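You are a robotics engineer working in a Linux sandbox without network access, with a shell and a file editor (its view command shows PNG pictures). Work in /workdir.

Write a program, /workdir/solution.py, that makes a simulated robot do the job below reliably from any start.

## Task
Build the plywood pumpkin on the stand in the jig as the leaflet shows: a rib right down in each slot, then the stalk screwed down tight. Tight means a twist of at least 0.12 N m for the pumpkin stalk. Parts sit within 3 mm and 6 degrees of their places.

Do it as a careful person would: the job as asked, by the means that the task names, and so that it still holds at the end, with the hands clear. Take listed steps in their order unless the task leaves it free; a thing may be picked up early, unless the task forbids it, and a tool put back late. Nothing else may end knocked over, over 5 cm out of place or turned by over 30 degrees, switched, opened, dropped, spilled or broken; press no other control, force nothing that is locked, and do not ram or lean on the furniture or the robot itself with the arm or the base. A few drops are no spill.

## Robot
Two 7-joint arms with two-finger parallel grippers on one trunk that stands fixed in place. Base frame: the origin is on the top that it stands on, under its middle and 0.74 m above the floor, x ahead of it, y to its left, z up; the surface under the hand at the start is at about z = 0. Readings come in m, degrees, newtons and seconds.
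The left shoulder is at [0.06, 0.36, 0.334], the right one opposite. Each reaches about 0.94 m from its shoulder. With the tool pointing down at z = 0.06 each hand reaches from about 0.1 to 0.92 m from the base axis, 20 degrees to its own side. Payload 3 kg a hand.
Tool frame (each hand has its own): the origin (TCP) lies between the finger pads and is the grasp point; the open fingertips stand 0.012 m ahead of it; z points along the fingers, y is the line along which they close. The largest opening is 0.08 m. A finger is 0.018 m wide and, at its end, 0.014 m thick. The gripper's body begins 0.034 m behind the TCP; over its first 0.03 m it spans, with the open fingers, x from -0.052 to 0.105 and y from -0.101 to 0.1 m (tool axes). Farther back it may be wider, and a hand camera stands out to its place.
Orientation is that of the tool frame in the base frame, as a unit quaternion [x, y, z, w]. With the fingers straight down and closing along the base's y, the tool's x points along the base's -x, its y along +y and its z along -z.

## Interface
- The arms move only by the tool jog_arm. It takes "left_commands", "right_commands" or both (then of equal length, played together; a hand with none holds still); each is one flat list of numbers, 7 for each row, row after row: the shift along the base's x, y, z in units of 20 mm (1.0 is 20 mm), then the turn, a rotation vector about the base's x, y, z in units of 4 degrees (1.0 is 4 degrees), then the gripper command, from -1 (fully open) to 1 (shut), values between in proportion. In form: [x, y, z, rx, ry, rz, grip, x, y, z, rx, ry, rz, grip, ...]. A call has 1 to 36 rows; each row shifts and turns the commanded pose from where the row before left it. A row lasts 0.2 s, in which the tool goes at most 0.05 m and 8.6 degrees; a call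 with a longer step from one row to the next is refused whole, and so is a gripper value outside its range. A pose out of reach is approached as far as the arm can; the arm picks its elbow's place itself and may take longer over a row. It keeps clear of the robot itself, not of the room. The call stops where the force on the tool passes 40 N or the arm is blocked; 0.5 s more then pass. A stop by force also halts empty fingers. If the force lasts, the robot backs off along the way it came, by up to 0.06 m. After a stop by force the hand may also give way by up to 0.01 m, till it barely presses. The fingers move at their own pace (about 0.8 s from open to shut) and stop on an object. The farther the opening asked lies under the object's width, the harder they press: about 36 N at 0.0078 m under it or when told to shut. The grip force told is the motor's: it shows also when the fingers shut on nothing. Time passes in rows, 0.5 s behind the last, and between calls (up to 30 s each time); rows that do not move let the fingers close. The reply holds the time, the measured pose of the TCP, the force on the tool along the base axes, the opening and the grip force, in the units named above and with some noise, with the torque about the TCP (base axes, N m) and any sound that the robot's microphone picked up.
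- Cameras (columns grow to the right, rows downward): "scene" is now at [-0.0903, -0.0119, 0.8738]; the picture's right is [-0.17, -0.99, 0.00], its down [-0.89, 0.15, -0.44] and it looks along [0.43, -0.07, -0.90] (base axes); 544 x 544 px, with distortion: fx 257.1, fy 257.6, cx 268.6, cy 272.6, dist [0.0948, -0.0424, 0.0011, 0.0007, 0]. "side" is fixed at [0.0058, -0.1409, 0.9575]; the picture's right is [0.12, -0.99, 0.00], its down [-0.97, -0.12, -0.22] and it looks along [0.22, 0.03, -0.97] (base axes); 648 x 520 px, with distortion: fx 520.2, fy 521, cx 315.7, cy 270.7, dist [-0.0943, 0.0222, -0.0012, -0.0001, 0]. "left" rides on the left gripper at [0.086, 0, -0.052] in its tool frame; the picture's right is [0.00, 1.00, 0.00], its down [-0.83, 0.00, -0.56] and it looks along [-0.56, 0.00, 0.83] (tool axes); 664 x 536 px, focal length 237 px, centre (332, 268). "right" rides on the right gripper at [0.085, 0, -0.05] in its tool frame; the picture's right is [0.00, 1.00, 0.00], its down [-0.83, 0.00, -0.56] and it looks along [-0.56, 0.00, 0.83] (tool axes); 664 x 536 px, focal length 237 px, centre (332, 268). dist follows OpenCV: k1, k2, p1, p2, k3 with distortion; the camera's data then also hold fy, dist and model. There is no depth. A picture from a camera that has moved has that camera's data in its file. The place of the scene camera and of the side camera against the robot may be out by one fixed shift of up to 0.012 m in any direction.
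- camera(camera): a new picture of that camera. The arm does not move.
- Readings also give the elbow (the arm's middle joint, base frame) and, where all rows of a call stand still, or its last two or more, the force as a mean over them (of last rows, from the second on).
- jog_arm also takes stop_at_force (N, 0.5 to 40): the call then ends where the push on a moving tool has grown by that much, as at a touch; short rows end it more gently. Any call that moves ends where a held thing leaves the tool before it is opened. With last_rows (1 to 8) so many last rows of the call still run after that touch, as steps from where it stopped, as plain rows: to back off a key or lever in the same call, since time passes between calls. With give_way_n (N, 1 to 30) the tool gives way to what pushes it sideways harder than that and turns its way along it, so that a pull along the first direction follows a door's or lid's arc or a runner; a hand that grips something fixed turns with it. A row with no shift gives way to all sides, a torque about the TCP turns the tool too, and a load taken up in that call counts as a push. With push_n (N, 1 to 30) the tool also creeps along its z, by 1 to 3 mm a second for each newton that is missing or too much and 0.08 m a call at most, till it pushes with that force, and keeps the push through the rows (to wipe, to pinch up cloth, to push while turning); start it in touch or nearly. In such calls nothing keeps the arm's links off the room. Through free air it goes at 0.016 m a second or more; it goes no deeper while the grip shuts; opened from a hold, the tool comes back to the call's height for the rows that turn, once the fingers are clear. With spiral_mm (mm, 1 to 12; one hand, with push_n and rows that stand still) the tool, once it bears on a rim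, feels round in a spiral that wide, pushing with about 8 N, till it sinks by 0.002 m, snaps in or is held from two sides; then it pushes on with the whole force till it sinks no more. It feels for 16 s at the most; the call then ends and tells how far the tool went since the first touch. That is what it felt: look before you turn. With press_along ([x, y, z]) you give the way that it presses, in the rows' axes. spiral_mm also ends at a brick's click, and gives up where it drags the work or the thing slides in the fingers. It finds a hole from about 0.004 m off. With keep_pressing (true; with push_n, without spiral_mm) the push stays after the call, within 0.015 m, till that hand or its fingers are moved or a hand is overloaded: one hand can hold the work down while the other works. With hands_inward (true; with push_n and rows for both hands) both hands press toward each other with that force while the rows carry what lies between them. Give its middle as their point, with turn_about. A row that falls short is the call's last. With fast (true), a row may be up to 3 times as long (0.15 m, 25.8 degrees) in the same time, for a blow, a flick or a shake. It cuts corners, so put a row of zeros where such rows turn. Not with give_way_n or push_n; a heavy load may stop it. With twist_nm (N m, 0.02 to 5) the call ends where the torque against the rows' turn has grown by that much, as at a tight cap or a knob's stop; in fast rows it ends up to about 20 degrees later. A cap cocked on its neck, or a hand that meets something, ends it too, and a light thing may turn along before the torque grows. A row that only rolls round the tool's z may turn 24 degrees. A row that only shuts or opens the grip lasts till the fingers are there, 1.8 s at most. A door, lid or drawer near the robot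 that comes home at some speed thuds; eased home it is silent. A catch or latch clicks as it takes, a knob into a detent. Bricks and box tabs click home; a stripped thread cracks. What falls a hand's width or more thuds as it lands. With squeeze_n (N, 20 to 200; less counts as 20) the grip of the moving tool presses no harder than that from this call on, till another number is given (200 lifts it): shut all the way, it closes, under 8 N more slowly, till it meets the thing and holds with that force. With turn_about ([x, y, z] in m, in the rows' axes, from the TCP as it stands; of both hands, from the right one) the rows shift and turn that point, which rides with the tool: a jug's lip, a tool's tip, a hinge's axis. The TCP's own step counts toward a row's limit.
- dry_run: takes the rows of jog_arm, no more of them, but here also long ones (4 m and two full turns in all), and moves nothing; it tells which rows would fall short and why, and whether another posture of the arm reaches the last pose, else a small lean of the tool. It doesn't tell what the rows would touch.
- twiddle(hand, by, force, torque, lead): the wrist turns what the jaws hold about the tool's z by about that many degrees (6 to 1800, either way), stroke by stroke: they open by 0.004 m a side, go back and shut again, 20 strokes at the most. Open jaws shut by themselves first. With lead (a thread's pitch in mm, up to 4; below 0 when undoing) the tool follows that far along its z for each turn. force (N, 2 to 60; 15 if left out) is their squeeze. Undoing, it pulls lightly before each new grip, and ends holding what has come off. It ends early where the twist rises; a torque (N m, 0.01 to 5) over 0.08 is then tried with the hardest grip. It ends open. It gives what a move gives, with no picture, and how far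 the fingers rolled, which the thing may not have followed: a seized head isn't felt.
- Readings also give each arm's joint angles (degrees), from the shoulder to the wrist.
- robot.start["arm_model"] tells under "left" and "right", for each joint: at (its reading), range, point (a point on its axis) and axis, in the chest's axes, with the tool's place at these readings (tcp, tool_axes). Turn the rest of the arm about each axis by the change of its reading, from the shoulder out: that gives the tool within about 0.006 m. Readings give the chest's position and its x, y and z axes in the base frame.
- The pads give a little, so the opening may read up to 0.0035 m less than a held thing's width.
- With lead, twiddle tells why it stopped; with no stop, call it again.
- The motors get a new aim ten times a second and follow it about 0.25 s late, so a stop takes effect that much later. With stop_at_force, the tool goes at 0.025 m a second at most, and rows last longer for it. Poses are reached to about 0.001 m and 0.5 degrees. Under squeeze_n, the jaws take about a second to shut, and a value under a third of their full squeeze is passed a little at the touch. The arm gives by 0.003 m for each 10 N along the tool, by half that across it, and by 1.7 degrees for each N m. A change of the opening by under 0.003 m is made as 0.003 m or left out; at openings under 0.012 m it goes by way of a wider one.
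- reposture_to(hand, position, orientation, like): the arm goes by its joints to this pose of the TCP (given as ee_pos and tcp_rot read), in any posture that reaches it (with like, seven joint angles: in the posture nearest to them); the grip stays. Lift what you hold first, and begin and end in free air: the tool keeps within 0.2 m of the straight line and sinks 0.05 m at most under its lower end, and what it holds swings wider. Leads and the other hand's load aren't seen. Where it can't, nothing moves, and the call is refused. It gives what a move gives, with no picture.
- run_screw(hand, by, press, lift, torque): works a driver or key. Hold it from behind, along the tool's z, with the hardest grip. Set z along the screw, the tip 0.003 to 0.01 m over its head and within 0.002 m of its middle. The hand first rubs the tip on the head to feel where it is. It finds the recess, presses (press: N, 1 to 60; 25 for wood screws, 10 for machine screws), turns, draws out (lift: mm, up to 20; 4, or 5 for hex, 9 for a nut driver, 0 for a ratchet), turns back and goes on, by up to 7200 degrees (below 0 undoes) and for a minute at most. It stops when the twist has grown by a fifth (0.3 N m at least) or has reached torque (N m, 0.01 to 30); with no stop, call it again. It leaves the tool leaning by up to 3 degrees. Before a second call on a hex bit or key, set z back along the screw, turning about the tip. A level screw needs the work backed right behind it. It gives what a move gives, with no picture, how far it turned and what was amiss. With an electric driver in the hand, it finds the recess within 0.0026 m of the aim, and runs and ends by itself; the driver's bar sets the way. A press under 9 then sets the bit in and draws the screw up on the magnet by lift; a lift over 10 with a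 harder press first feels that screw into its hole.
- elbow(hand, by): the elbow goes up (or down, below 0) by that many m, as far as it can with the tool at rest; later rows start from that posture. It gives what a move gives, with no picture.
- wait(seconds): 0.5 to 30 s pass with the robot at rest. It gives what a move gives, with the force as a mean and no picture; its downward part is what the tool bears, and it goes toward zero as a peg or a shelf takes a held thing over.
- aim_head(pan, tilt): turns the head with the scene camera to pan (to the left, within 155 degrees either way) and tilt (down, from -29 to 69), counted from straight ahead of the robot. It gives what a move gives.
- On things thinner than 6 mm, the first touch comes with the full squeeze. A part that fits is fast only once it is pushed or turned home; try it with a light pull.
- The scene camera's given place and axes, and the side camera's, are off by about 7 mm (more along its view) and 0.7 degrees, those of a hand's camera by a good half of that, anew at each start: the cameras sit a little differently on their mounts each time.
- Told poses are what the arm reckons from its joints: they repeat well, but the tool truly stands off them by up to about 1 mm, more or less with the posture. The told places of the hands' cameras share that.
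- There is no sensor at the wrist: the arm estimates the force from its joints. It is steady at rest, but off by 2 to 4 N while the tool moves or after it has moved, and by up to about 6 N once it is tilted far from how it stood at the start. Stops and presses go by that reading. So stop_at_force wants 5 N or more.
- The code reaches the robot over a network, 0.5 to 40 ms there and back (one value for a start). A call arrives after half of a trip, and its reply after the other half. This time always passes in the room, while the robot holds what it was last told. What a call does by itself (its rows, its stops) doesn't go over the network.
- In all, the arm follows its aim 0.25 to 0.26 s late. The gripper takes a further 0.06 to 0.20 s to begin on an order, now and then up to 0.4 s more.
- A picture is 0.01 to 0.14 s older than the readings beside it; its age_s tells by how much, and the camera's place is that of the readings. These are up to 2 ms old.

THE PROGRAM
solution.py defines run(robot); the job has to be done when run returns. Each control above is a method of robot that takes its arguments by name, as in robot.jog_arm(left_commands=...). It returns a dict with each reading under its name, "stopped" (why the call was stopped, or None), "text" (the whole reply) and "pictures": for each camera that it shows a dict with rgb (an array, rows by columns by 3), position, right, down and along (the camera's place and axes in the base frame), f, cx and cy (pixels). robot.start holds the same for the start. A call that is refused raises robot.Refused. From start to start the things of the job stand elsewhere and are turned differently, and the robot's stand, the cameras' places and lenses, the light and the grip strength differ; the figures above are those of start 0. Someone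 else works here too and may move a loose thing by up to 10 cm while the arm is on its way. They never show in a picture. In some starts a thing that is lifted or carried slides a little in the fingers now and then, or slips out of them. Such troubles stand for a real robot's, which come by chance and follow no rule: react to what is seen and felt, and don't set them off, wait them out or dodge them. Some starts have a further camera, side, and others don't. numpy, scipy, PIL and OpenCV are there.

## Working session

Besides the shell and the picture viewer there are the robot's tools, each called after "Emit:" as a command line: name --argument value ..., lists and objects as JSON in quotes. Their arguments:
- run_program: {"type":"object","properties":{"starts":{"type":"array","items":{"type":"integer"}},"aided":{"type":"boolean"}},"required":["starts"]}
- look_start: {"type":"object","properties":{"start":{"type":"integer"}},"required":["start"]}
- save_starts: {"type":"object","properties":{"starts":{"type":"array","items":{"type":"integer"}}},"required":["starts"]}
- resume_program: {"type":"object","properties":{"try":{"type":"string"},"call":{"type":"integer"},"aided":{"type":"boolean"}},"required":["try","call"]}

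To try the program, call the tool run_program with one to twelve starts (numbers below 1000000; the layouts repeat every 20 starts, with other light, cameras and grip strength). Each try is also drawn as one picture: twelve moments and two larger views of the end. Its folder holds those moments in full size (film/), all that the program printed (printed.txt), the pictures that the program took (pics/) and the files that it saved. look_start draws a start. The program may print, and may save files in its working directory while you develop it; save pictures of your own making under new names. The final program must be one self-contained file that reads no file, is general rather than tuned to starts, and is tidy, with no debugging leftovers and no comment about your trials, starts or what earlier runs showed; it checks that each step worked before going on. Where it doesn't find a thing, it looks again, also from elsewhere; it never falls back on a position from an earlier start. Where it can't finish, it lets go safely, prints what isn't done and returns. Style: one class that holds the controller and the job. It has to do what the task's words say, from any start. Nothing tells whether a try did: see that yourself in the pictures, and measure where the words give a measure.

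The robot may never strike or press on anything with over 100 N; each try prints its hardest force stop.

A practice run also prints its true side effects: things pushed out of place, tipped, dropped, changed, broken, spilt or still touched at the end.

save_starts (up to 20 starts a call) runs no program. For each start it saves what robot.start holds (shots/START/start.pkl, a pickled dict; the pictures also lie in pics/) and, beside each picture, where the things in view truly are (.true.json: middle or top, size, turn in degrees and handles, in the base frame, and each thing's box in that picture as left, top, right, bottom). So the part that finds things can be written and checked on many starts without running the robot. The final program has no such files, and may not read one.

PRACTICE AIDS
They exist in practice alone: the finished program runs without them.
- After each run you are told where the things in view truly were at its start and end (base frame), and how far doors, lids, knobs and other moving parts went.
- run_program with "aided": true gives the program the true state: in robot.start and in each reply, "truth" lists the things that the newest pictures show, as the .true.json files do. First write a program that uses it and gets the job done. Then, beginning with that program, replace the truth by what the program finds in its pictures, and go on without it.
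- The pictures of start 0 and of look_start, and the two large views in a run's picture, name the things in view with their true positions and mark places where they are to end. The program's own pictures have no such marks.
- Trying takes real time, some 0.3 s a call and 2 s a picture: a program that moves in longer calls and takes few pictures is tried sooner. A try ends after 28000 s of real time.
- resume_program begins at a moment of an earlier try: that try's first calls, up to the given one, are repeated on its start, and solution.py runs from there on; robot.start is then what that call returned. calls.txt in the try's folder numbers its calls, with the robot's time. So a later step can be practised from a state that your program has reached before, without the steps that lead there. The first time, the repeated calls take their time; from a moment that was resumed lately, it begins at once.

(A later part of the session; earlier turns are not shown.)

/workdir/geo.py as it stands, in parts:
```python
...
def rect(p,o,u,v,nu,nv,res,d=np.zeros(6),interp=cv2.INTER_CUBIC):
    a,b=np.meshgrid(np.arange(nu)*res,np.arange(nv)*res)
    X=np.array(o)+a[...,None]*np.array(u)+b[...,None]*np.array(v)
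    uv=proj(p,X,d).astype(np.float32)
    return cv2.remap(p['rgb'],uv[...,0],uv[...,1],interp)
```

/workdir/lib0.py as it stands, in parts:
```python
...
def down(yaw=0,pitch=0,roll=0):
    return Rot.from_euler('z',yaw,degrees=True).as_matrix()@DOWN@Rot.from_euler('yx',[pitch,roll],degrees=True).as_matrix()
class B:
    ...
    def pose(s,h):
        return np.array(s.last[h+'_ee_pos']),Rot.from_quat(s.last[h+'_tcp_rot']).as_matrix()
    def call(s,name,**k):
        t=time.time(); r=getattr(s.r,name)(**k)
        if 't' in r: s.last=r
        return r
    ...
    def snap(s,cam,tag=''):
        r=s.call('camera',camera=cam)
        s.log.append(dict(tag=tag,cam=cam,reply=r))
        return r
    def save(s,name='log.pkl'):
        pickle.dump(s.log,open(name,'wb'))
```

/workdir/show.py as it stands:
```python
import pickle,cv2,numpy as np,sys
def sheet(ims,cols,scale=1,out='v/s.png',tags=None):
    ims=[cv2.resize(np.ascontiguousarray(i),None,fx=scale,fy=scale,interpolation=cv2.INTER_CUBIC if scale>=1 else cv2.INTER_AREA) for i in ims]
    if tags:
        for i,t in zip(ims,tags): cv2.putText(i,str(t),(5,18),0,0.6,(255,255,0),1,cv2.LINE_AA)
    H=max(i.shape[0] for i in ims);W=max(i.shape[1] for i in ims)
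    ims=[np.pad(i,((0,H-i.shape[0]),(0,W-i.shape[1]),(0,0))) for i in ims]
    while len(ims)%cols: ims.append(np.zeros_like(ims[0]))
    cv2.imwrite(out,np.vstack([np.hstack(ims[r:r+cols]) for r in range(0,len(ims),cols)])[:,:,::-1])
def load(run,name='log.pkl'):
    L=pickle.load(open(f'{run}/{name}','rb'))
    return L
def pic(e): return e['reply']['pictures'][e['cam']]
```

View /workdir/v/s.png

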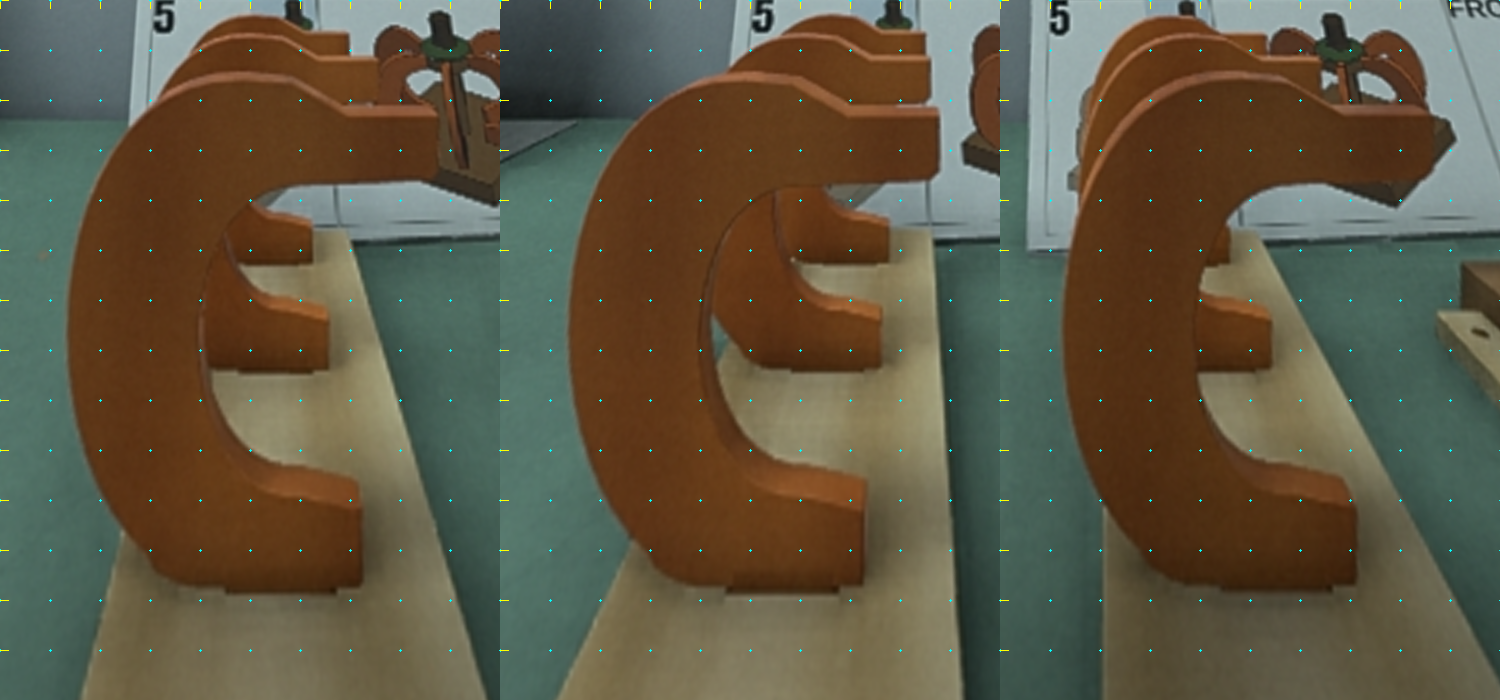

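View /workdir/v/s2.png

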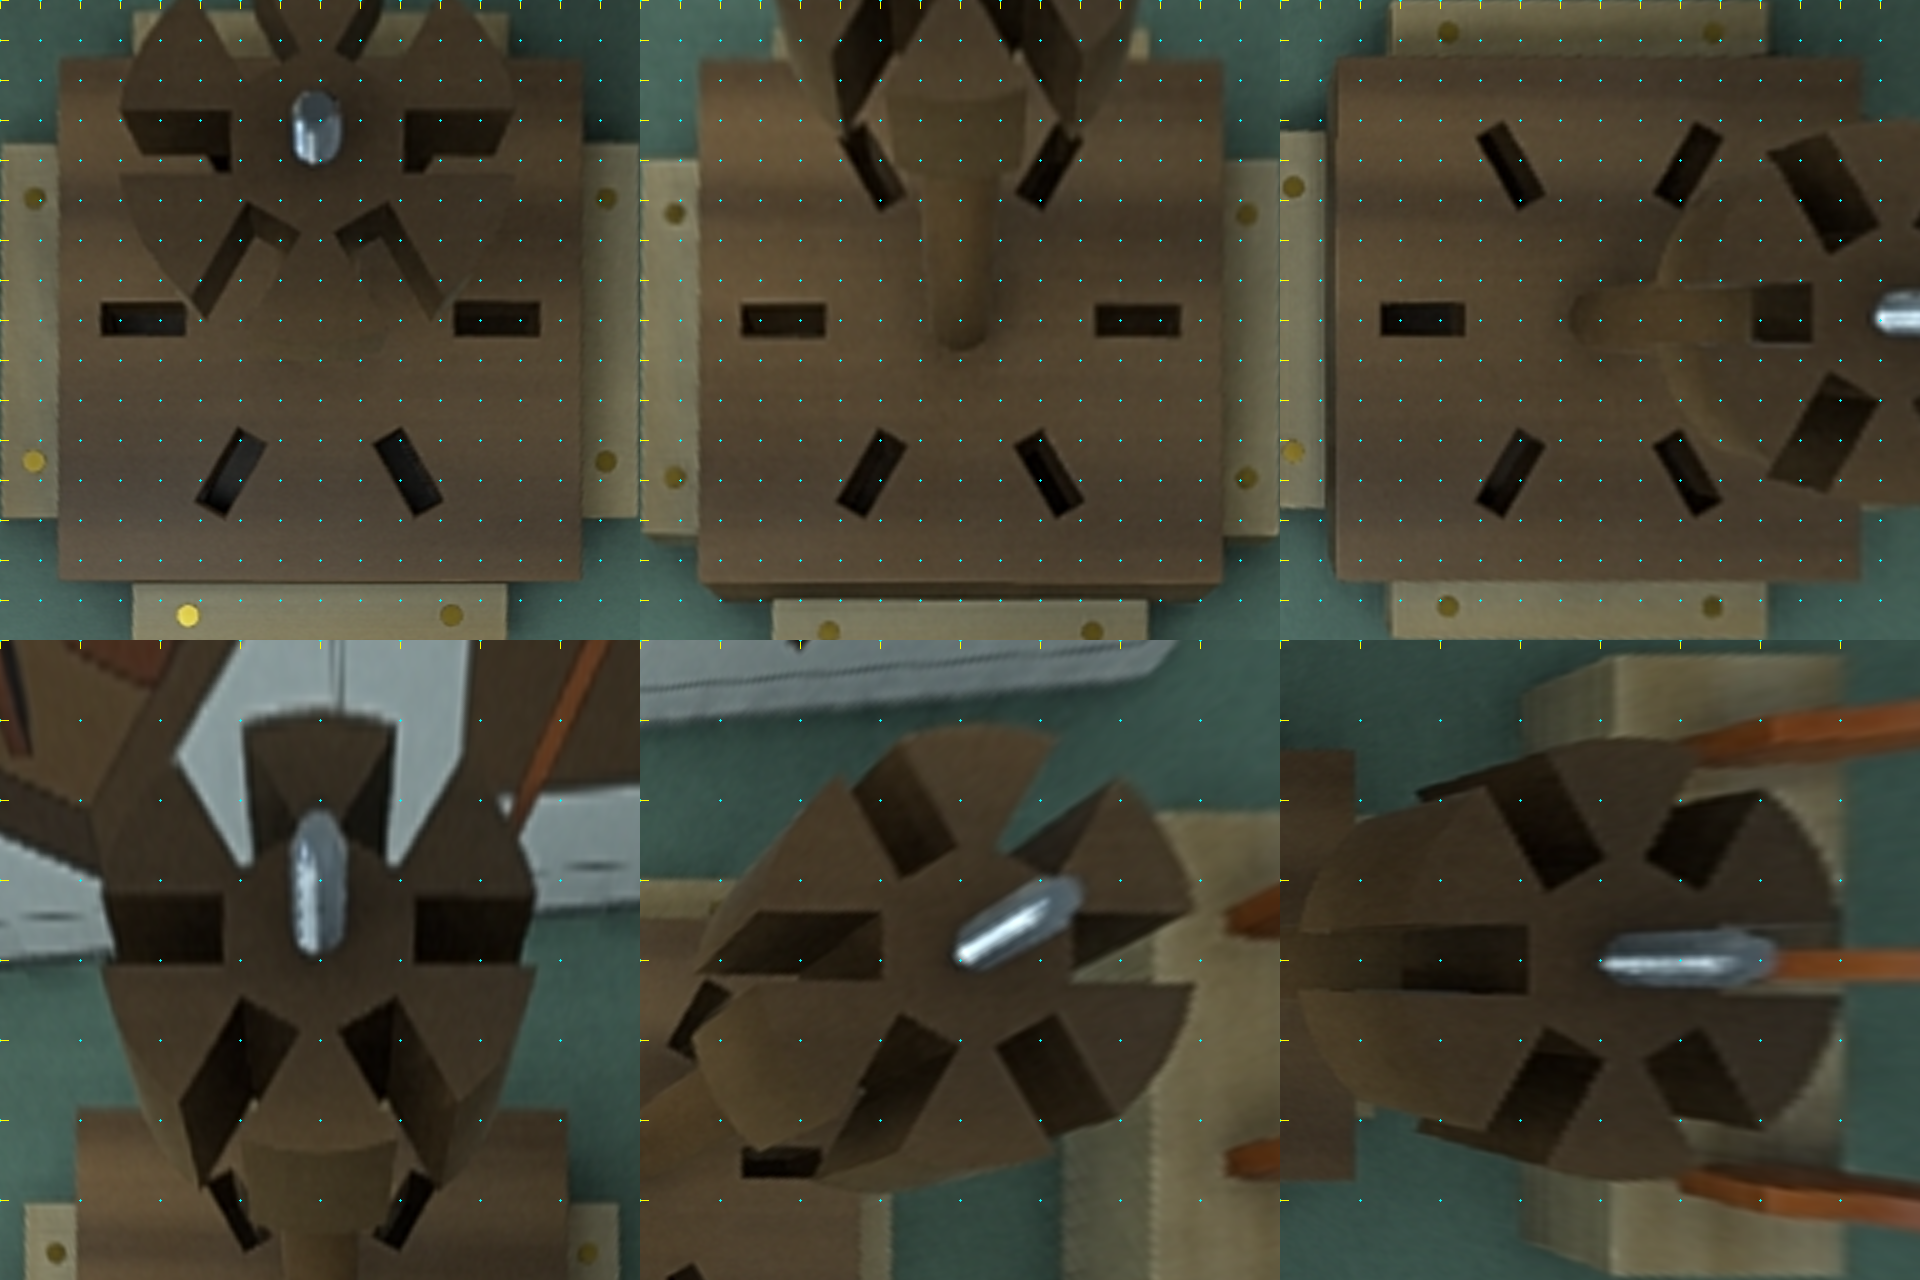

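```bash
cd /workdir; cat >> lib0.py <<'E'
class C(B):
    def __init__(s,robot):
        super().__init__(robot); s.cmd={h:s.pose(h) for h in ('left','right')}
    def info(s,h,r,p=None,R=None,tag='go'):
        p1,R1=s.pose(h)
        e=f"err {np.round((p1-p)*1000,1)} {np.round(np.degrees(Rot.from_matrix(R1@R.T).as_rotvec()),2)}" if p is not None else ''
        extra=[l for l in r['text'].split('\n') if not l.startswith(('t:','left_','right_','chest','head','left joints','right joints'))]
        print(f"{tag} t={r['t']} {np.round(p1,4)} {e} F{r[h+'_contact_force']} T{r[h+'_torque']} w{r[h+'_gripper_width']} {extra}")
    def go(s,h,p=None,R=None,step=0.04,astep=8,grip=None,**k):
        p0,R0=s.cmd[h]
        p=p0 if p is None else np.array(p,float); R=R0 if R is None else R
        if grip is not None: s.grip[h]=grip
        d=p-p0; w=np.degrees(Rot.from_matrix(R@R0.T).as_rotvec())
        n=max(1,int(np.ceil(max(np.linalg.norm(d)/step,np.linalg.norm(w)/astep))),k.pop('rows',1))
        row=[*(d/n/0.02),*(w/n/4),s.grip[h]]
        while n>0:
            m=min(n,36); n-=m
            r=s.call('jog_arm',**{h+'_commands':[float(x) for x in row*m]},**k)
            if r['stopped']: break
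        s.cmd[h]=s.pose(h) if r['stopped'] or 'push_n' in k else (p,R)
        s.info(h,r,p,R)
        return r
    def settle(s,h,p,R,n=3):
        for i in range(n):
            p1,R1=s.pose(h); pc,Rc=s.cmd[h]
            s.go(h,pc+(np.array(p)-p1),R@R1.T@Rc)
            s.info(h,s.last,np.array(p),R,'   settle')
    def truth(s,name):
        r=s.snap('side' if 'side' in s.r.start['pictures'] else 'scene','truth')
        print('   TRUTH',[(t['centre'],t['yaw'],t['tilt']) for t in r.get('truth',[]) if name in t['name']])
E
cat > ex3.py <<'E'
def run(robot):
    b=C(robot); h='left'
    try:
        p,_=b.pose(h)
        b.go(h,[p[0],p[1],0.36])
        b.go('right',[0.40,-0.40,0.45])
        b.go(h,[0.365,0.051,0.30],down(-45))
        b.go(h,[0.365,0.051,0.15],down(-90,0),grip=0.4)
        b.go(h,[0.365,0.051,0.112],step=0.01,stop_at_force=8)
        b.settle(h,[0.365,0.051,0.112],down(-90),3)
        b.go(h,grip=1)
        b.go(h,[0.365,0.051,0.16],down(-90),step=0.01)
        b.go(h,[0.365,-0.084,0.16])
        b.go(h,[0.365,-0.084,0.13],step=0.01)
        b.settle(h,[0.365,-0.084,0.13],down(-90),3)
        b.snap(h,'hover'); b.truth('rib')
        pc,Rc=b.cmd[h]
        b.go(h,pc+[0,0,-0.022],step=0.002,stop_at_force=6)
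        b.snap(h,'touch')
        if b.pose(h)[0][2]>0.116:
            b.go(h,rows=10,push_n=12,spiral_mm=3)
        b.snap(h,'in'); b.truth('rib')
        b.go(h,grip=0.4)
        b.go(h,[0.365,-0.084,0.18],step=0.01); b.snap(h,'after'); b.truth('rib')
        # second rib laid down
        b.go(h,[0.30,0.051,0.15],down(-90,0),grip=0.4)
        b.go(h,[0.30,0.051,0.112],step=0.01,stop_at_force=8)
        b.go(h,grip=1)
        b.go(h,[0.30,0.051,0.16],down(-90),step=0.01)
        b.go(h,[0.20,0.0,0.16],down(-90))
        b.go(h,[0.20,0.0,0.105],down(-90),step=0.01)
        b.go(h,[0.18,0.0,0.105],down(-90),grip=-1)
        b.go(h,[0.20,0.0,0.2],down(-90)); b.snap(h,'flat'); b.truth('rib')
        t=[t for t in b.log[-1]['reply']['truth']+b.log[-2]['reply']['truth'] if 'rib' in t['name'] and t['centre'][0]<0.28]
        if t:
            c=np.array(t[0]['centre'])
            for dy,z in ((-0.04,0.09),(-0.02,0.06),(-0.06,0.06)):
                b.go(h,[c[0],c[1]+dy,z],down(-90)); b.snap(h,'flat')
        b.go(h,[0.2,-0.1,0.2],down(-90))
        b.go(h,[0.17,-0.247,0.09],down(-78)); b.snap(h,'stalk')
        b.go(h,[0.17,-0.247,0.03],down(-78),step=0.01,stop_at_force=8); b.snap(h,'stalk')
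    finally:
        b.save()
E
cat lib0.py ex3.py > solution.py
```

```text
(no output)
```

Emit:
run_program --starts '[0]' --aided true

```text
start 0: the program ran to its end; ended at 48 s after 46 calls; force stops 0; side effects: none; picture: runs/004_start0/film.png
truly, at the start (base frame, m): pumpkin rib middle [0.3, 0.051, 0.067], turned 90.0 degrees; pumpkin rib middle [0.365, 0.051, 0.067], turned 90.0 degrees; pumpkin rib middle [0.43, 0.051, 0.067], turned 90.0 degrees; pumpkin rib middle [0.3, -0.321, 0.067], turned -90.0 degrees; pumpkin rib middle [0.365, -0.321, 0.067], turned -90.0 degrees; pumpkin rib middle [0.43, -0.321, 0.067], turned -90.0 degrees; pumpkin stalk middle [0.17, -0.247, 0.021], turned -78.0 degrees; pumpkin leaflet middle [0.59, -0.081, 0.133], turned -85.0 degrees; slotted oak stand middle [0.365, -0.135, 0.064], turned -90.0 degrees; bow-tie wedge middle [0.395, 0.2, 0.007], turned -20.0 degrees; bow-tie wedge middle [0.325, 0.2, 0.007], turned -120.0 degrees; grooved frame rail middle [0.36, 0.27, 0.011], turned 0.0 degrees; grooved frame rail middle [0.36, 0.34, 0.011], turned 0.0 degrees
truly, at the end (base frame, m): pumpkin rib middle [0.223, 0.204, 0.004], turned -65.0 degrees; pumpkin rib middle [0.365, -0.084, 0.067], turned 90.0 degrees; pumpkin rib middle [0.43, 0.051, 0.067], turned 90.0 degrees; pumpkin rib middle [0.3, -0.321, 0.067], turned -90.0 degrees; pumpkin rib middle [0.365, -0.321, 0.067], turned -90.0 degrees; pumpkin rib middle [0.43, -0.321, 0.067], turned -90.0 degrees; pumpkin stalk middle [0.17, -0.247, 0.021], turned -78.0 degrees; slotted oak stand middle [0.365, -0.135, 0.064], turned -90.0 degrees; pumpkin leaflet middle [0.59, -0.081, 0.133], turned -85.0 degrees; bow-tie wedge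 middle [0.325, 0.2, 0.007], turned -120.0 degrees
.2, -0.8, -1.0] T[0.1, -0.25, -0.07] w0.024 []
go t=23.2 [ 0.3653 -0.0829  0.1798] err [ 0.3  1.1 -0.2] [0. 0. 0.] F[0.4, 1.0, -1.3] T[-0.16, 0.09, -0.19] w0.024 []
   TRUTH [([0.3, 0.051, 0.067], 90.0, 0), ([0.365, -0.084, 0.067], 90.0, 0), ([0.43, 0.051, 0.067], 90.0, 0), ([0.3, -0.321, 0.067], -90.0, 0), ([0.365, -0.321, 0.067], -90.0, 0), ([0.43, -0.321, 0.067], -90.0, 0)]
go t=24.7 [0.3005 0.0518 0.1495] err [ 0.5  0.8 -0.5] [ 0.   -0.32 -0.16] F[1.8, 0.4, -1.0] T[-0.07, 0.21, 0.05] w0.024 []
go t=26.7 [0.3005 0.0516 0.1119] err [ 0.5  0.6 -0.1] [ 0.32 -0.16 -0.32] F[0.4, 0.7, 0.3] T[-0.02, 0.05, 0.0] w0.024 []
go t=27.8 [0.3004 0.0516 0.1119] err [ 0.4  0.6 -0.1] [ 0.24 -0.08 -0.32] F[-0.1, 0.8, 0.2] T[-0.01, 0.05, 0.04] w0.008 []
go t=29.4 [0.3006 0.0518 0.1597] err [ 0.6  0.8 -0.3] [ 0.16 -0.16 -0.32] F[-0.4, 0.6, -0.2] T[0.01, -0.08, -0.07] w0.008 []
go t=30.5 [0.2    0.0009 0.1594] err [ 0.   0.9 -0.6] [ 0.32 -0.16 -0.16] F[0.5, 0.1, -0.3] T[0.11, 0.04, 0.02] w0.008 []
go t=32.2 [ 2.011e-01 -1.000e-04  1.045e-01] err [ 1.1 -0.1 -0.5] [ 0.16 -0.16 -0.32] F[-0.2, 0.7, 1.7] T[-0.1, 0.06, 0.01] w0.008 []
go t=33.5 [0.1812 0.0007 0.1044] err [ 1.2  0.7 -0.6] [ 0.16 -0.16 -0.16] F[0.4, -0.6, -1.4] T[0.21, -0.05, 0.01] w0.0796 []
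go t=34.6 [0.2011 0.0004 0.2004] err [1.1 0.4 0.4] [ 0.08 -0.24 -0.16] F[-1.2, 0.0, -0.7] T[0.08, -0.16, -0.08] w0.0796 ['heard: thud']
   TRUTH [([0.223, 0.204, 0.004], -65.0, 90), ([0.365, -0.084, 0.067], 90.0, 0), ([0.43, 0.051, 0.067], 90.0, 0), ([0.3, -0.321, 0.067], -90.0, 0), ([0.365, -0.321, 0.067], -90.0, 0), ([0.43, -0.321, 0.067], -90.0, 0)]
go t=37.1 [0.2243 0.1644 0.0892] err [ 1.3  0.4 -0.8] [ 0.08 -0.08 -0.16] F[0.7, 0.4, 0.6] T[-0.03, 0.02, -0.02] w0.0796 []
go t=37.9 [0.2242 0.1841 0.0599] err [ 1.2  0.1 -0.1] [ 0.08 -0.08 -0.32] F[0.6, 1.0, 0.8] T[-0.05, -0.01, 0.04] w0.0796 []
go t=38.8 [0.2241 0.1446 0.0595] err [ 1.1  0.6 -0.5] [ 0.32 -0.16 -0.16] F[-0.1, -0.3, 0.1] T[-0.09, 0.01, -0.08] w0.0796 []
go t=41.0 [ 0.201  -0.0997  0.2003] err [1.  0.3 0.3] [ 0.32 -0.16 -0.16] F[1.6, -0.2, 0.0] T[-0.05, 0.23, -0.02] w0.0796 []
go t=44.9 [ 0.179  -0.2085  0.1179] err [ 9.  38.5 27.9] [ 0.16  0.02 -3.24] F[-1.0, 0.1, 1.4] T[0.02, -0.08, 0.05] w0.0796 ['left hand out of reach, approached as far as the arm can: row 4 (row 4: the arm would meet the other arm; short by 0.011 m and 1.0 degrees)']
go t=47.8 [ 0.1787 -0.2087  0.0582] err [ 8.7 38.3 28.2] [ 0.   0.  -3.4] F[0.3, -1.3, 0.5] T[0.12, -0.02, -0.01] w0.0796 []
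```

```bash
cd /workdir; head -27 runs/004_start0/printed.txt | cut -c1-260; python3 -c "
from show import *
L=load('runs/004_start0')
L=[e for e in L if e['tag']!='truth']
sheet([pic(e)['rgb'][::-1,::-1] for e in L[:2]+L[3:4]+L[5:7]+L[-1:]],3,0.9,'v/s.png',[e['tag'] for e in L[:2]+L[3:4]+L[5:7]+L[-1:]])
"
```

```text
go t=1.2 [0.4835 0.0309 0.3602] err [-0.3  0.2  0.2] [ 0.    0.   -0.11] F[-0.2, 1.5, -0.7] T[-0.16, -0.14, 0.01] w0.08 []
go t=2.5 [ 0.4006 -0.4006  0.4502] err [ 0.6 -0.6  0.2] [ 0.11  0.11 -0.  ] F[-1.6, 0.0, -0.9] T[0.03, -0.08, -0.1] w0.08 []
go t=4.2 [0.3651 0.0512 0.2999] err [ 0.1  0.2 -0.1] [-0.11  0.04 -0.03] F[1.0, 0.4, -0.4] T[0.02, 0.09, -0.07] w0.08 []
go t=5.9 [0.3645 0.0509 0.1505] err [-0.5 -0.1  0.5] [ 0.08  0.08 -0.  ] F[-0.1, 0.3, 0.7] T[-0.01, 0.01, 0.02] w0.0238 []
go t=8.0 [0.365  0.0509 0.1121] err [ 0.  -0.1  0.1] [-0.    0.16  0.16] F[0.5, 0.3, -0.1] T[0.04, 0.01, -0.04] w0.0238 []
go t=8.7 [0.365  0.0508 0.1121] err [ 0.  -0.3  0.2] [ 0.    0.32 -0.16] F[0.6, 0.3, -0.9] T[0.01, 0.05, -0.01] w0.0238 []
   settle t=8.7 [0.365  0.0508 0.1121] err [ 0.  -0.2  0.1] [-0.    0.16 -0.32] F[0.6, 0.3, -0.9] T[0.01, 0.05, -0.01] w0.0238 []
go t=9.4 [0.3649 0.0511 0.112 ] err [-0.1 -0.2  0.2] [ 0.08 -0.08  0.  ] F[0.4, 0.0, -0.3] T[0.03, -0.03, 0.07] w0.0238 []
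   settle t=9.4 [0.3649 0.0511 0.112 ] err [-0.1  0.1  0. ] [ 0.08 -0.41  0.16] F[0.4, 0.0, -0.3] T[0.03, -0.03, 0.07] w0.0238 []
go t=10.2 [0.365  0.051  0.1119] err [-0.1 -0.2  0.1] [0.08 0.08 0.16] F[0.3, 1.1, -0.8] T[-0.13, -0.03, -0.01] w0.0238 []
   settle t=10.2 [0.365  0.051  0.1119] err [ 0.   0.  -0.1] [-0.    0.16  0.16] F[0.3, 1.1, -0.8] T[-0.13, -0.03, -0.01] w0.0238 []
go t=11.1 [0.365  0.0509 0.1119] err [-0.1 -0.3  0.1] [0.08 0.08 0.16] F[0.5, 1.0, -0.9] T[-0.13, -0.03, -0.01] w0.008 []
go t=12.6 [0.3648 0.0513 0.1599] err [-0.2  0.3 -0.1] [-0.    0.16  0.16] F[0.0, 0.4, 1.8] T[-0.03, 0.0, 0.03] w0.008 []
go t=14.0 [ 0.3645 -0.0841  0.1594] err [-0.5 -0.1 -0.6] [0.08 0.08 0.16] F[-0.4, 0.9, -0.3] T[-0.16, -0.05, 0.04] w0.008 []
go t=15.1 [ 0.3647 -0.084   0.1299] err [-0.3  0.  -0.1] [-0.    0.16  0.16] F[0.9, 1.1, 0.5] T[0.05, -0.09, 0.09] w0.008 []
go t=15.8 [ 0.3659 -0.0843  0.1298] err [ 0.6 -0.3 -0.3] [ 0.    0.32 -0.16] F[0.6, 1.4, 0.1] T[-0.08, -0.11, 0.09] w0.008 []
   settle t=15.8 [ 0.3659 -0.0843  0.1298] err [ 0.9 -0.3 -0.2] [-0.    0.16 -0.32] F[0.6, 1.4, 0.1] T[-0.08, -0.11, 0.09] w0.008 []
go t=16.5 [ 0.3645 -0.0839  0.1297] err [ 0.1 -0.2 -0.6] [-0.08 -0.08 -0.  ] F[-0.5, 0.8, -0.5] T[-0.03, -0.14, 0.16] w0.008 []
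   settle t=16.5 [ 0.3645 -0.0839  0.1297] err [-0.5  0.1 -0.3] [-0.08 -0.41  0.16] F[-0.5, 0.8, -0.5] T[-0.03, -0.14, 0.16] w0.008 []
go t=17.3 [ 0.3646 -0.0842  0.1307] err [-0.3 -0.4  0.1] [-0.08  0.08  0.16] F[0.2, 0.4, 0.0] T[0.0, 0.0, 0.08] w0.008 []
   settle t=17.3 [ 0.3646 -0.0842  0.1307] err [-0.4 -0.2  0.7] [-0.    0.16  0.16] F[0.2, 0.4, 0.0] T[0.0, 0.0, 0.08] w0.008 []
   TRUTH [([0.3, 0.051, 0.067], 90.0, 0), ([0.365, -0.084, 0.086], 90.0, 0), ([0.43, 0.051, 0.067], 90.0, 0), ([0.3, -0.321, 0.067], -90.0, 0), ([0.365, -0.321, 0.067], -90.0, 0), ([0.43, -0.321, 0.067], -90.0, 0)]
go t=20.3 [ 0.3646 -0.084   0.112 ] err [-0.3 -0.2  3.4] [-0.08  0.08  0.16] F[-1.1, -0.7, -0.7] T[0.1, -0.24, -0.06] w0.008 ["stopped in row 11 (left hand): the force on the tool changed by as much as was asked; the commanded pose now lies on the row's line, 
   TRUTH [([0.3, 0.051, 0.067], 90.0, 0), ([0.365, -0.084, 0.067], 90.0, 0), ([0.43, 0.051, 0.067], 90.0, 0), ([0.3, -0.321, 0.067], -90.0, 0), ([0.365, -0.321, 0.067], -90.0, 0), ([0.43, -0.321, 0.067], -90.0, 0)]
go t=21.3 [ 0.3646 -0.0839  0.1119] err [ 0.   0.1 -0.1] [0. 0. 0.] F[-1.2, -0.8, -1.0] T[0.1, -0.25, -0.07] w0.024 []
go t=23.2 [ 0.3653 -0.0829  0.1798] err [ 0.3  1.1 -0.2] [0. 0. 0.] F[0.4, 1.0, -1.3] T[-0.16, 0.09, -0.19] w0.024 []
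   TRUTH [([0.3, 0.051, 0.067], 90.0, 0), ([0.365, -0.084, 0.067], 90.0, 0), ([0.43, 0.051, 0.067], 90.0, 0), ([0.3, -0.321, 0.067], -90.0, 0), ([0.365, -0.321, 0.067], -90.0, 0), ([0.43, -0.321, 0.067], -90.0, 0)]
```

View /workdir/v/s.png

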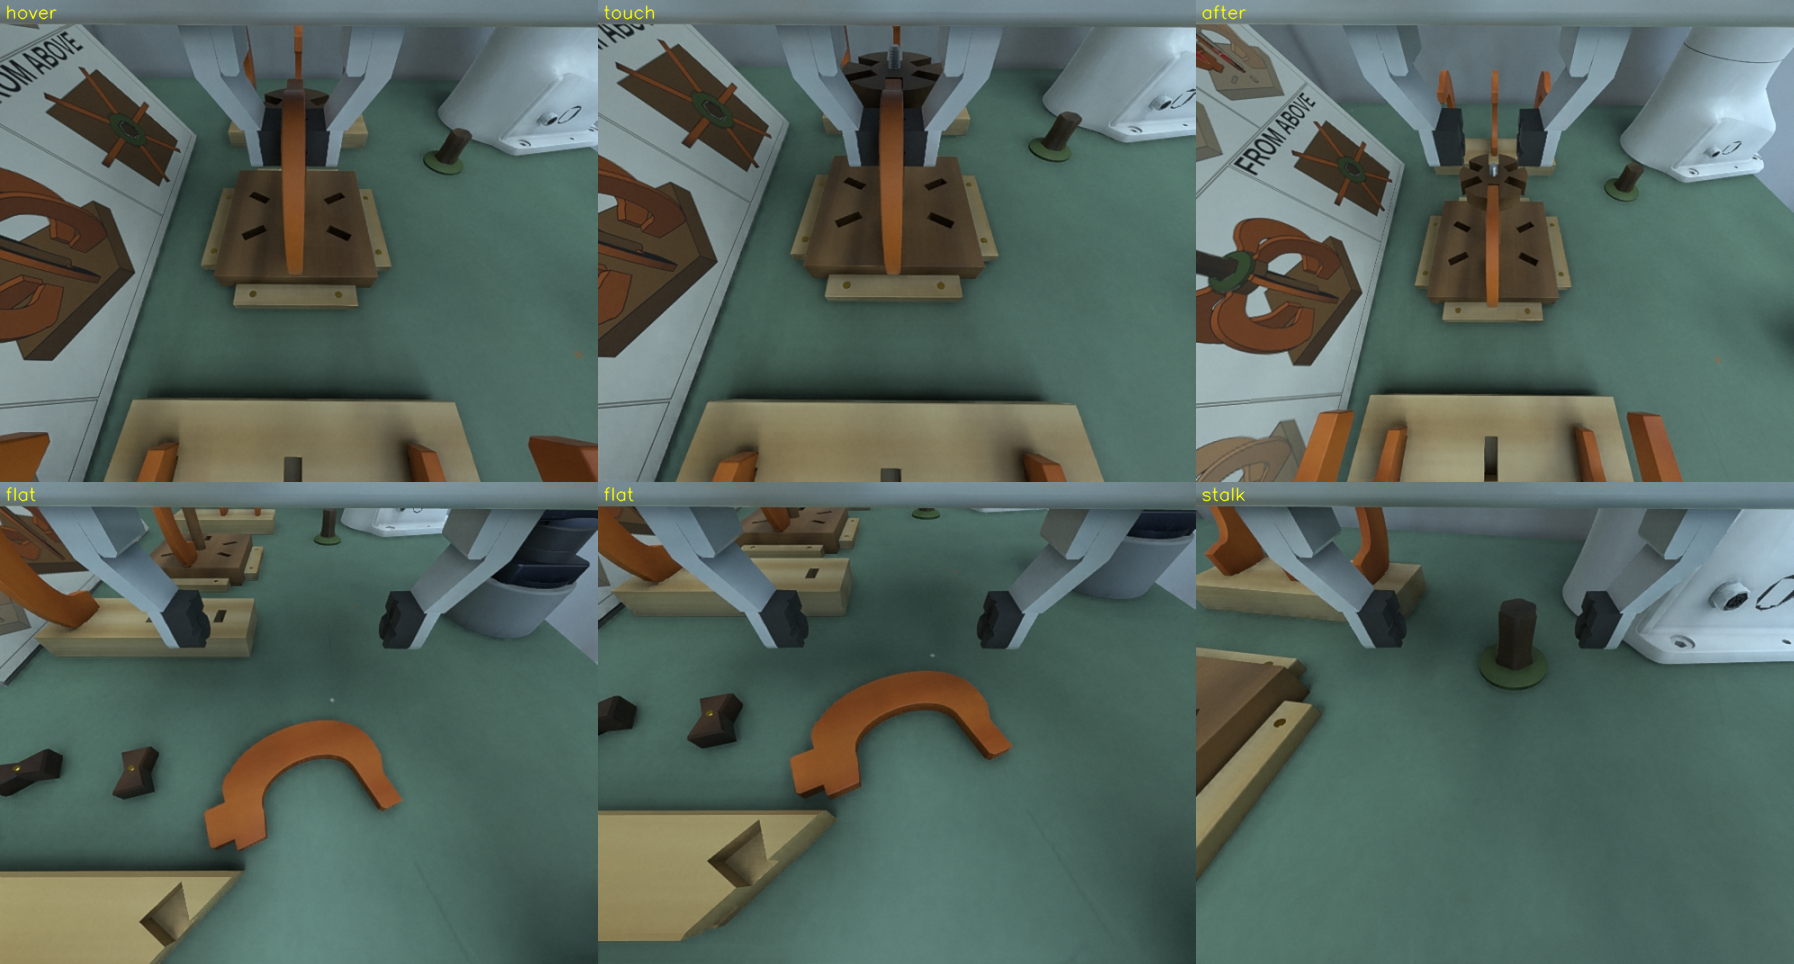

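```bash
cd /workdir; grep -m1 'now lies' runs/004_start0/printed.txt | cut -c130-; cat > /tmp/a.py <<'E'
import sys; sys.path.insert(0,'/workdir')
from show import *; from geo import *
d=np.load('d0.npy')
L=[e for e in load('runs/004_start0') if e['tag']=='flat']
def grid(im,res):
    im=im.copy()
    for k in range(0,max(im.shape[:2]),int(round(0.01/res))):
        for l in range(0,max(im.shape[:2]),int(round(0.01/res))): cv2.circle(im,(k,l),1,(0,255,255),-1)
    return im
res=0.000125
a=np.radians(-65); u=np.array([np.cos(a),np.sin(a),0]); 
v=np.array([np.sin(a),-np.cos(a),0])
c=np.array([0.223,0.204,0.008])
ims=[grid(rect(pic(e),c-u*0.05+v*0.07,u,-v,800,1120,res,d),res) for e in L[2:4]]
sheet(ims,2,1,'v/s.png')
E
python3 /tmp/a.py
```

```text
opped in row 11 (left hand): the force on the tool changed by as much as was asked; the commanded pose now lies on the row's line, as far along as the tool got"]
```

View /workdir/v/s.png

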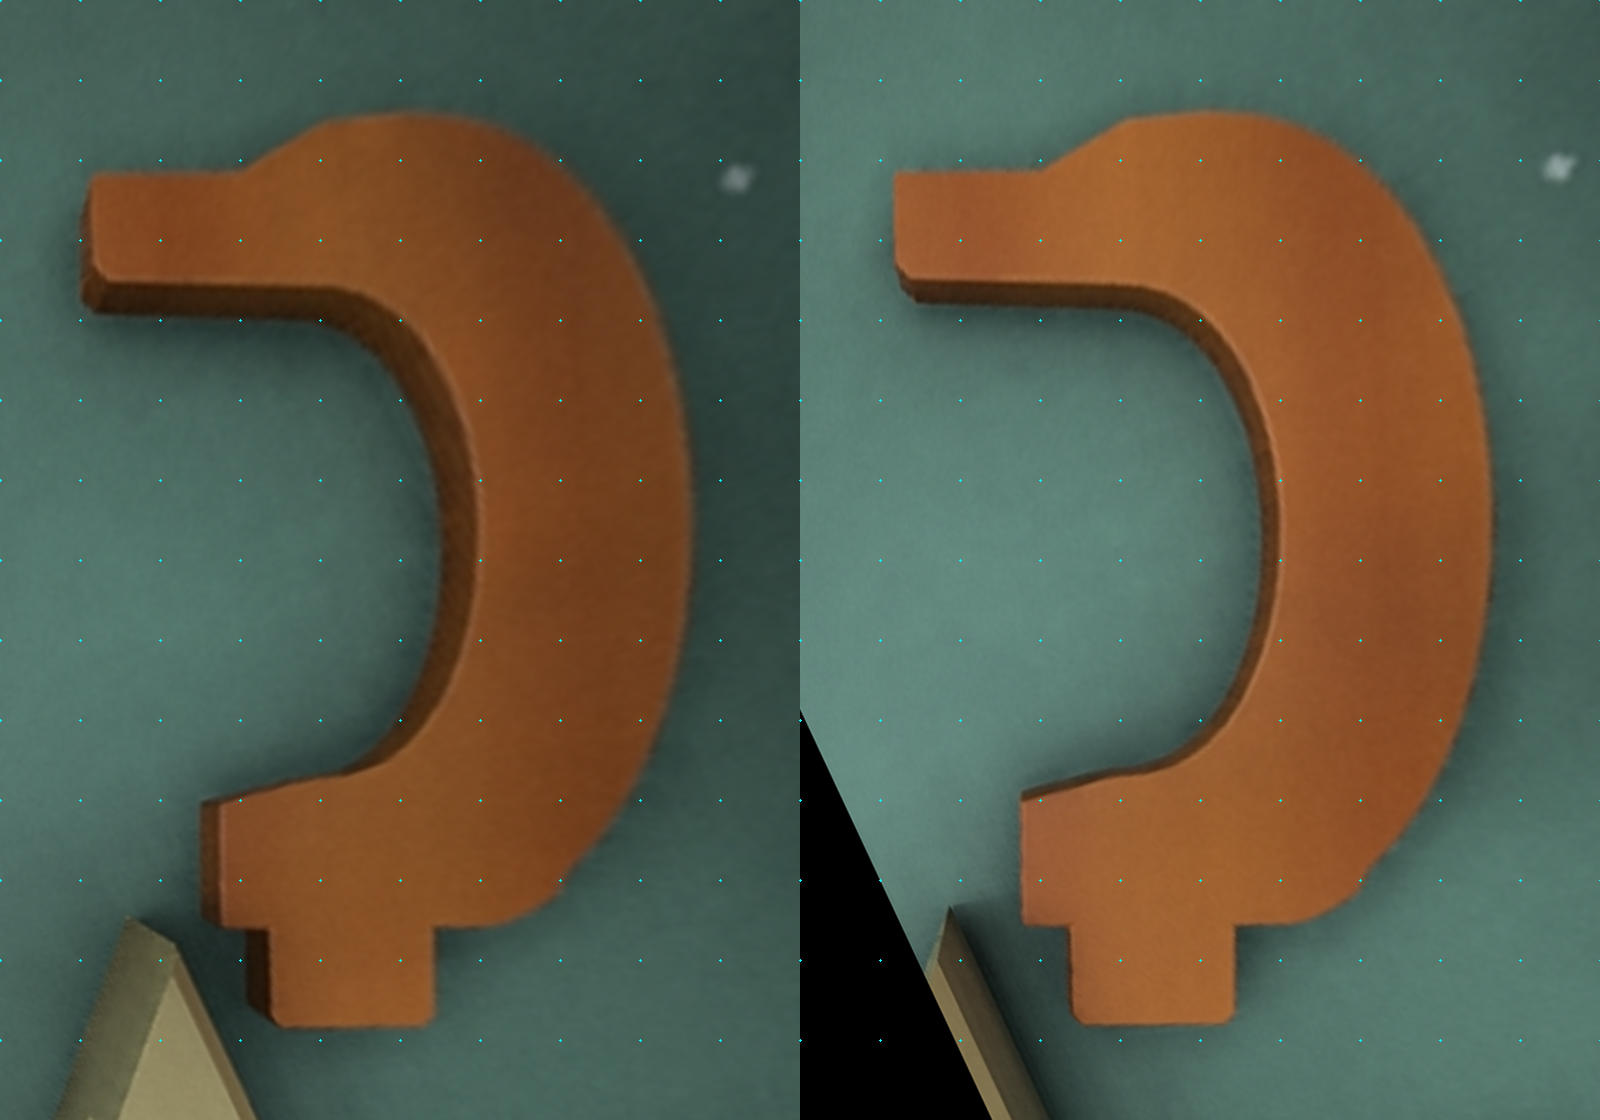

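```bash
cd /workdir; cat > ex4.py <<'E'
def run(robot):
    b=C(robot); h='left'
    def go(*a,**k):
        b.cmd[h]=b.pose(h); return b.go(h,*a,**k)
    try:
        p,_=b.pose(h)
        go([p[0],p[1],0.36])
        b.go('right',[0.40,-0.40,0.45])
        go([0.365,0.049,0.30],down(-45))
        go([0.365,0.049,0.15],down(-90,0),grip=0.4)
        go([0.365,0.049,0.112],down(-90),step=0.01,stop_at_force=8)
        r=go(grip=1); print(r['left_grip_force'])
        go([0.365,0.049,0.14],down(-90),step=0.01)
        for dx,dy,tilt in [(0,0,0),(.5,0,0),(1,0,0),(1.5,0,0),(-.5,0,0),(-1,0,0),(-1.5,0,0),(0,1,0),(0,2,0),(0,-1,0),(0,-2,0),(0,0,.6),(0,0,1.2),(0,0,-.6),(0,0,-1.2)]:
            print('== TEST',dx,dy,tilt)
            R=down(-90,0,tilt)
            t=np.array([0.365+dx/1000,-0.086+dy/1000,0.130])
            go(t,R); go(t,R)
            b.snap(h,f'hover {dx} {dy} {tilt}')
            p,_=b.pose(h)
            r=go(p+[0,0,-0.022],step=0.0015,stop_at_force=5)
            print('   RESULT',dx,dy,tilt,np.round((b.pose(h)[0]-[0.365,-0.086,0.112])*1000,1),r['left_contact_force'],[(t['centre'],t['yaw'],t['tilt']) for t in r['truth'] if 'rib' in t['name'] and abs(t['centre'][1]+0.085)<0.02])
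            p,_=b.pose(h)
            go([p[0],p[1],0.131],step=0.005)
        go([0.365,-0.086,0.13],down(-90)); go([0.365,-0.086,0.13],down(-90))
        go([0.365,-0.086,0.108],step=0.002,stop_at_force=5)
        if b.pose(h)[0][2]>0.116: go(rows=10,push_n=12,spiral_mm=3)
        go(grip=0.4); go([0.365,-0.086,0.2],down(-90),step=0.01)
        go([0.2,-0.15,0.2],down(-135))
        p0,R0=b.pose(h)
        for yaw in range(-198,-47,15):
            R=down(yaw); w=np.degrees(Rot.from_matrix(R@R0.T).as_rotvec())
            rows=[*((np.array([0.17,-0.247,0.2])-p0)/0.02),*(w/4),0.0]+[0,0,-0.172/0.02,0,0,0,0]
            r=robot.dry_run(left_commands=[float(x) for x in rows]); print('DRY',yaw,r['text'])
        print({k:v for k,v in r.items() if k!='truth'})
        go([0.17,-0.247,0.12],down(-138),grip=-0.2); b.snap(h,'stalk')
        go([0.17,-0.247,0.07],down(-138)); b.snap(h,'stalk')
        go([0.17,-0.247,0.028],down(-138),step=0.01,stop_at_force=8); b.snap(h,'stalk')
        go(grip=1); b.snap(h,'stalkheld')
        go([0.19,-0.227,0.18],down(-138)); b.snap(h,'stalkheld')
        go([0.365,-0.135,0.18],down(-138)); b.snap(h,'stalkover')
        go([0.365,-0.135,0.162],down(-138),step=0.01); b.snap(h,'stalkover')
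        r=go([0.365,-0.135,0.14],down(-138),step=0.0015,stop_at_force=5); b.snap(h,'stalkon')
        print([t for t in r['truth'] if 'stalk' in t['name']])
        for k in range(3):
            r=b.call('twiddle',hand=h,by=720,force=15,torque=0.2,lead=1.0); b.info(h,r,tag='TW'); print({k:v for k,v in r.items() if not k.startswith(('left','right','text','truth'))})
            r=b.snap(h,'tw'); print([t for t in r['truth'] if 'stalk' in t['name']])
    finally:
        b.save()
E
cat lib0.py ex4.py > solution.py
```

```text
(no output)
```

Emit:
run_program --starts '[0]' --aided true

```text
start 0: the program ran to its end; ended at 136 s after 121 calls; force stops 0; side effects: none; picture: runs/005_start0/film.png
truly, at the start (base frame, m): pumpkin rib middle [0.3, 0.051, 0.067], turned 90.0 degrees; pumpkin rib middle [0.365, 0.051, 0.067], turned 90.0 degrees; pumpkin rib middle [0.43, 0.051, 0.067], turned 90.0 degrees; pumpkin rib middle [0.3, -0.321, 0.067], turned -90.0 degrees; pumpkin rib middle [0.365, -0.321, 0.067], turned -90.0 degrees; pumpkin rib middle [0.43, -0.321, 0.067], turned -90.0 degrees; pumpkin stalk middle [0.17, -0.247, 0.021], turned -78.0 degrees; pumpkin leaflet middle [0.59, -0.081, 0.133], turned -85.0 degrees; slotted oak stand middle [0.365, -0.135, 0.064], turned -90.0 degrees; bow-tie wedge middle [0.395, 0.2, 0.007], turned -20.0 degrees; bow-tie wedge middle [0.325, 0.2, 0.007], turned -120.0 degrees; grooved frame rail middle [0.36, 0.27, 0.011], turned 0.0 degrees; grooved frame rail middle [0.36, 0.34, 0.011], turned 0.0 degrees
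truly, at the end (base frame, m): pumpkin rib middle [0.3, 0.051, 0.067], turned 90.0 degrees; pumpkin rib middle [0.366, -0.084, 0.067], turned 90.0 degrees; pumpkin rib middle [0.43, 0.051, 0.067], turned 90.0 degrees; pumpkin rib middle [0.3, -0.321, 0.067], turned -90.0 degrees; pumpkin rib middle [0.365, -0.321, 0.067], turned -90.0 degrees; pumpkin rib middle [0.43, -0.321, 0.067], turned -90.0 degrees; pumpkin stalk middle [0.321, -0.18, 0.04], turned 126.0 degrees; slotted oak stand middle [0.366, -0.134, 0.064], turned -90.0 degrees; pumpkin leaflet middle [0.59, -0.081, 0.133], turned -85.0 degrees; bow-tie wedge middle [0.395, 0.2, 0.007], turned -20.0 degrees; bow-tie wedge middle [0.325, 0.2, 0.007], turned -120.0 degrees; grooved frame rail middle [0.36, 0.27, 0.011], turned 0.0 degrees
 -0.2261  0.1804] err [-0.4  0.9  0.4] [ 0.    0.   -0.16] F[0.8, 1.2, -0.4] T[-0.12, 0.0, -0.01] w0.0236 []
go t=107.4 [ 0.3663 -0.1361  0.1797] err [ 1.3 -1.1 -0.3] [0.11 0.04 0.31] F[-0.4, 0.2, -1.2] T[-0.03, -0.01, 0.06] w0.0236 []
go t=108.3 [ 0.3647 -0.1343  0.1618] err [-0.3  0.7 -0.2] [ 0.11  0.04 -0.16] F[-0.6, 0.5, -0.1] T[-0.14, -0.15, 0.02] w0.0236 []
go t=110.5 [ 0.3641 -0.1351  0.1545] err [-0.9 -0.1 14.5] [ 0.11  0.04 -0.16] F[0.7, 0.7, 1.0] T[-0.14, 0.05, 0.01] w0.0236 ["stopped in row 8 (left hand): the force on the tool changed by as much as was asked; the commanded pose now lies on the row's line, as far along as the tool got"]
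[{'name': 'pumpkin stalk', 'centre': [0.363, -0.136, 0.148], 'size': [0.05, 0.05, 0.042], 'yaw': -78.0, 'tilt': 0, 'foot_top_z': [0.127, 0.169]}]
TW t=132.2 [ 0.3652 -0.1354  0.1513]  F[-1.7, 0.8, -0.1] T[-0.1, -0.15, -0.05] w0.0 ['fingers rolled: 140.0', 'strokes: 2', 'stopped: the grip shut on nothing']
{'stopped': 'the grip shut on nothing', 't': 132.2, 'chest position': [0.0002, 0.0, 0.3341], 'chest axes': [[1.0, 0.0, 0.0], [0.0, 1.0, 0.0], [0.0, 0.0, 1.0]], 'head pan, tilt': [-9.6, 64.1], 'fingers rolled': 140.0, 'strokes': 2, 'pictures': {}}
[{'name': 'pumpkin stalk', 'centre': [0.321, -0.18, 0.04], 'size': [0.05, 0.05, 0.042], 'yaw': 126.0, 'tilt': 109, 'foot_top_z': [0.006, 0.074]}]
TW t=134.2 [ 0.3652 -0.1354  0.1513]  F[-1.5, 0.9, -0.2] T[-0.11, -0.12, -0.02] w0.0 ['fingers rolled: 0.0', 'strokes: 0', 'stopped: the jaws are shut, and hold nothing']
{'stopped': 'the jaws are shut, and hold nothing', 't': 134.2, 'chest position': [0.0002, 0.0, 0.3341], 'chest axes': [[1.0, 0.0, 0.0], [0.0, 1.0, 0.0], [0.0, 0.0, 1.0]], 'head pan, tilt': [-9.6, 64.1], 'fingers rolled': 0.0, 'strokes': 0, 'pictures': {}}
[{'name': 'pumpkin stalk', 'centre': [0.321, -0.18, 0.04], 'size': [0.05, 0.05, 0.042], 'yaw': 126.0, 'tilt': 109, 'foot_top_z': [0.006, 0.074]}]
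TW t=136.3 [ 0.3652 -0.1354  0.1513]  F[-1.7, 0.7, -0.2] T[-0.1, -0.13, -0.05] w0.0 ['fingers rolled: 0.0', 'strokes: 0', 'stopped: the jaws are shut, and hold nothing']
{'stopped': 'the jaws are shut, and hold nothing', 't': 136.3, 'chest position': [0.0002, 0.0, 0.3341], 'chest axes': [[1.0, 0.0, 0.0], [0.0, 1.0, 0.0], [0.0, 0.0, 1.0]], 'head pan, tilt': [-9.6, 64.1], 'fingers rolled': 0.0, 'strokes': 0, 'pictures': {}}
[{'name': 'pumpkin stalk', 'centre': [0.321, -0.18, 0.04], 'size': [0.05, 0.05, 0.042], 'yaw': 126.0, 'tilt': 109, 'foot_top_z': [0.006, 0.074]}]
```

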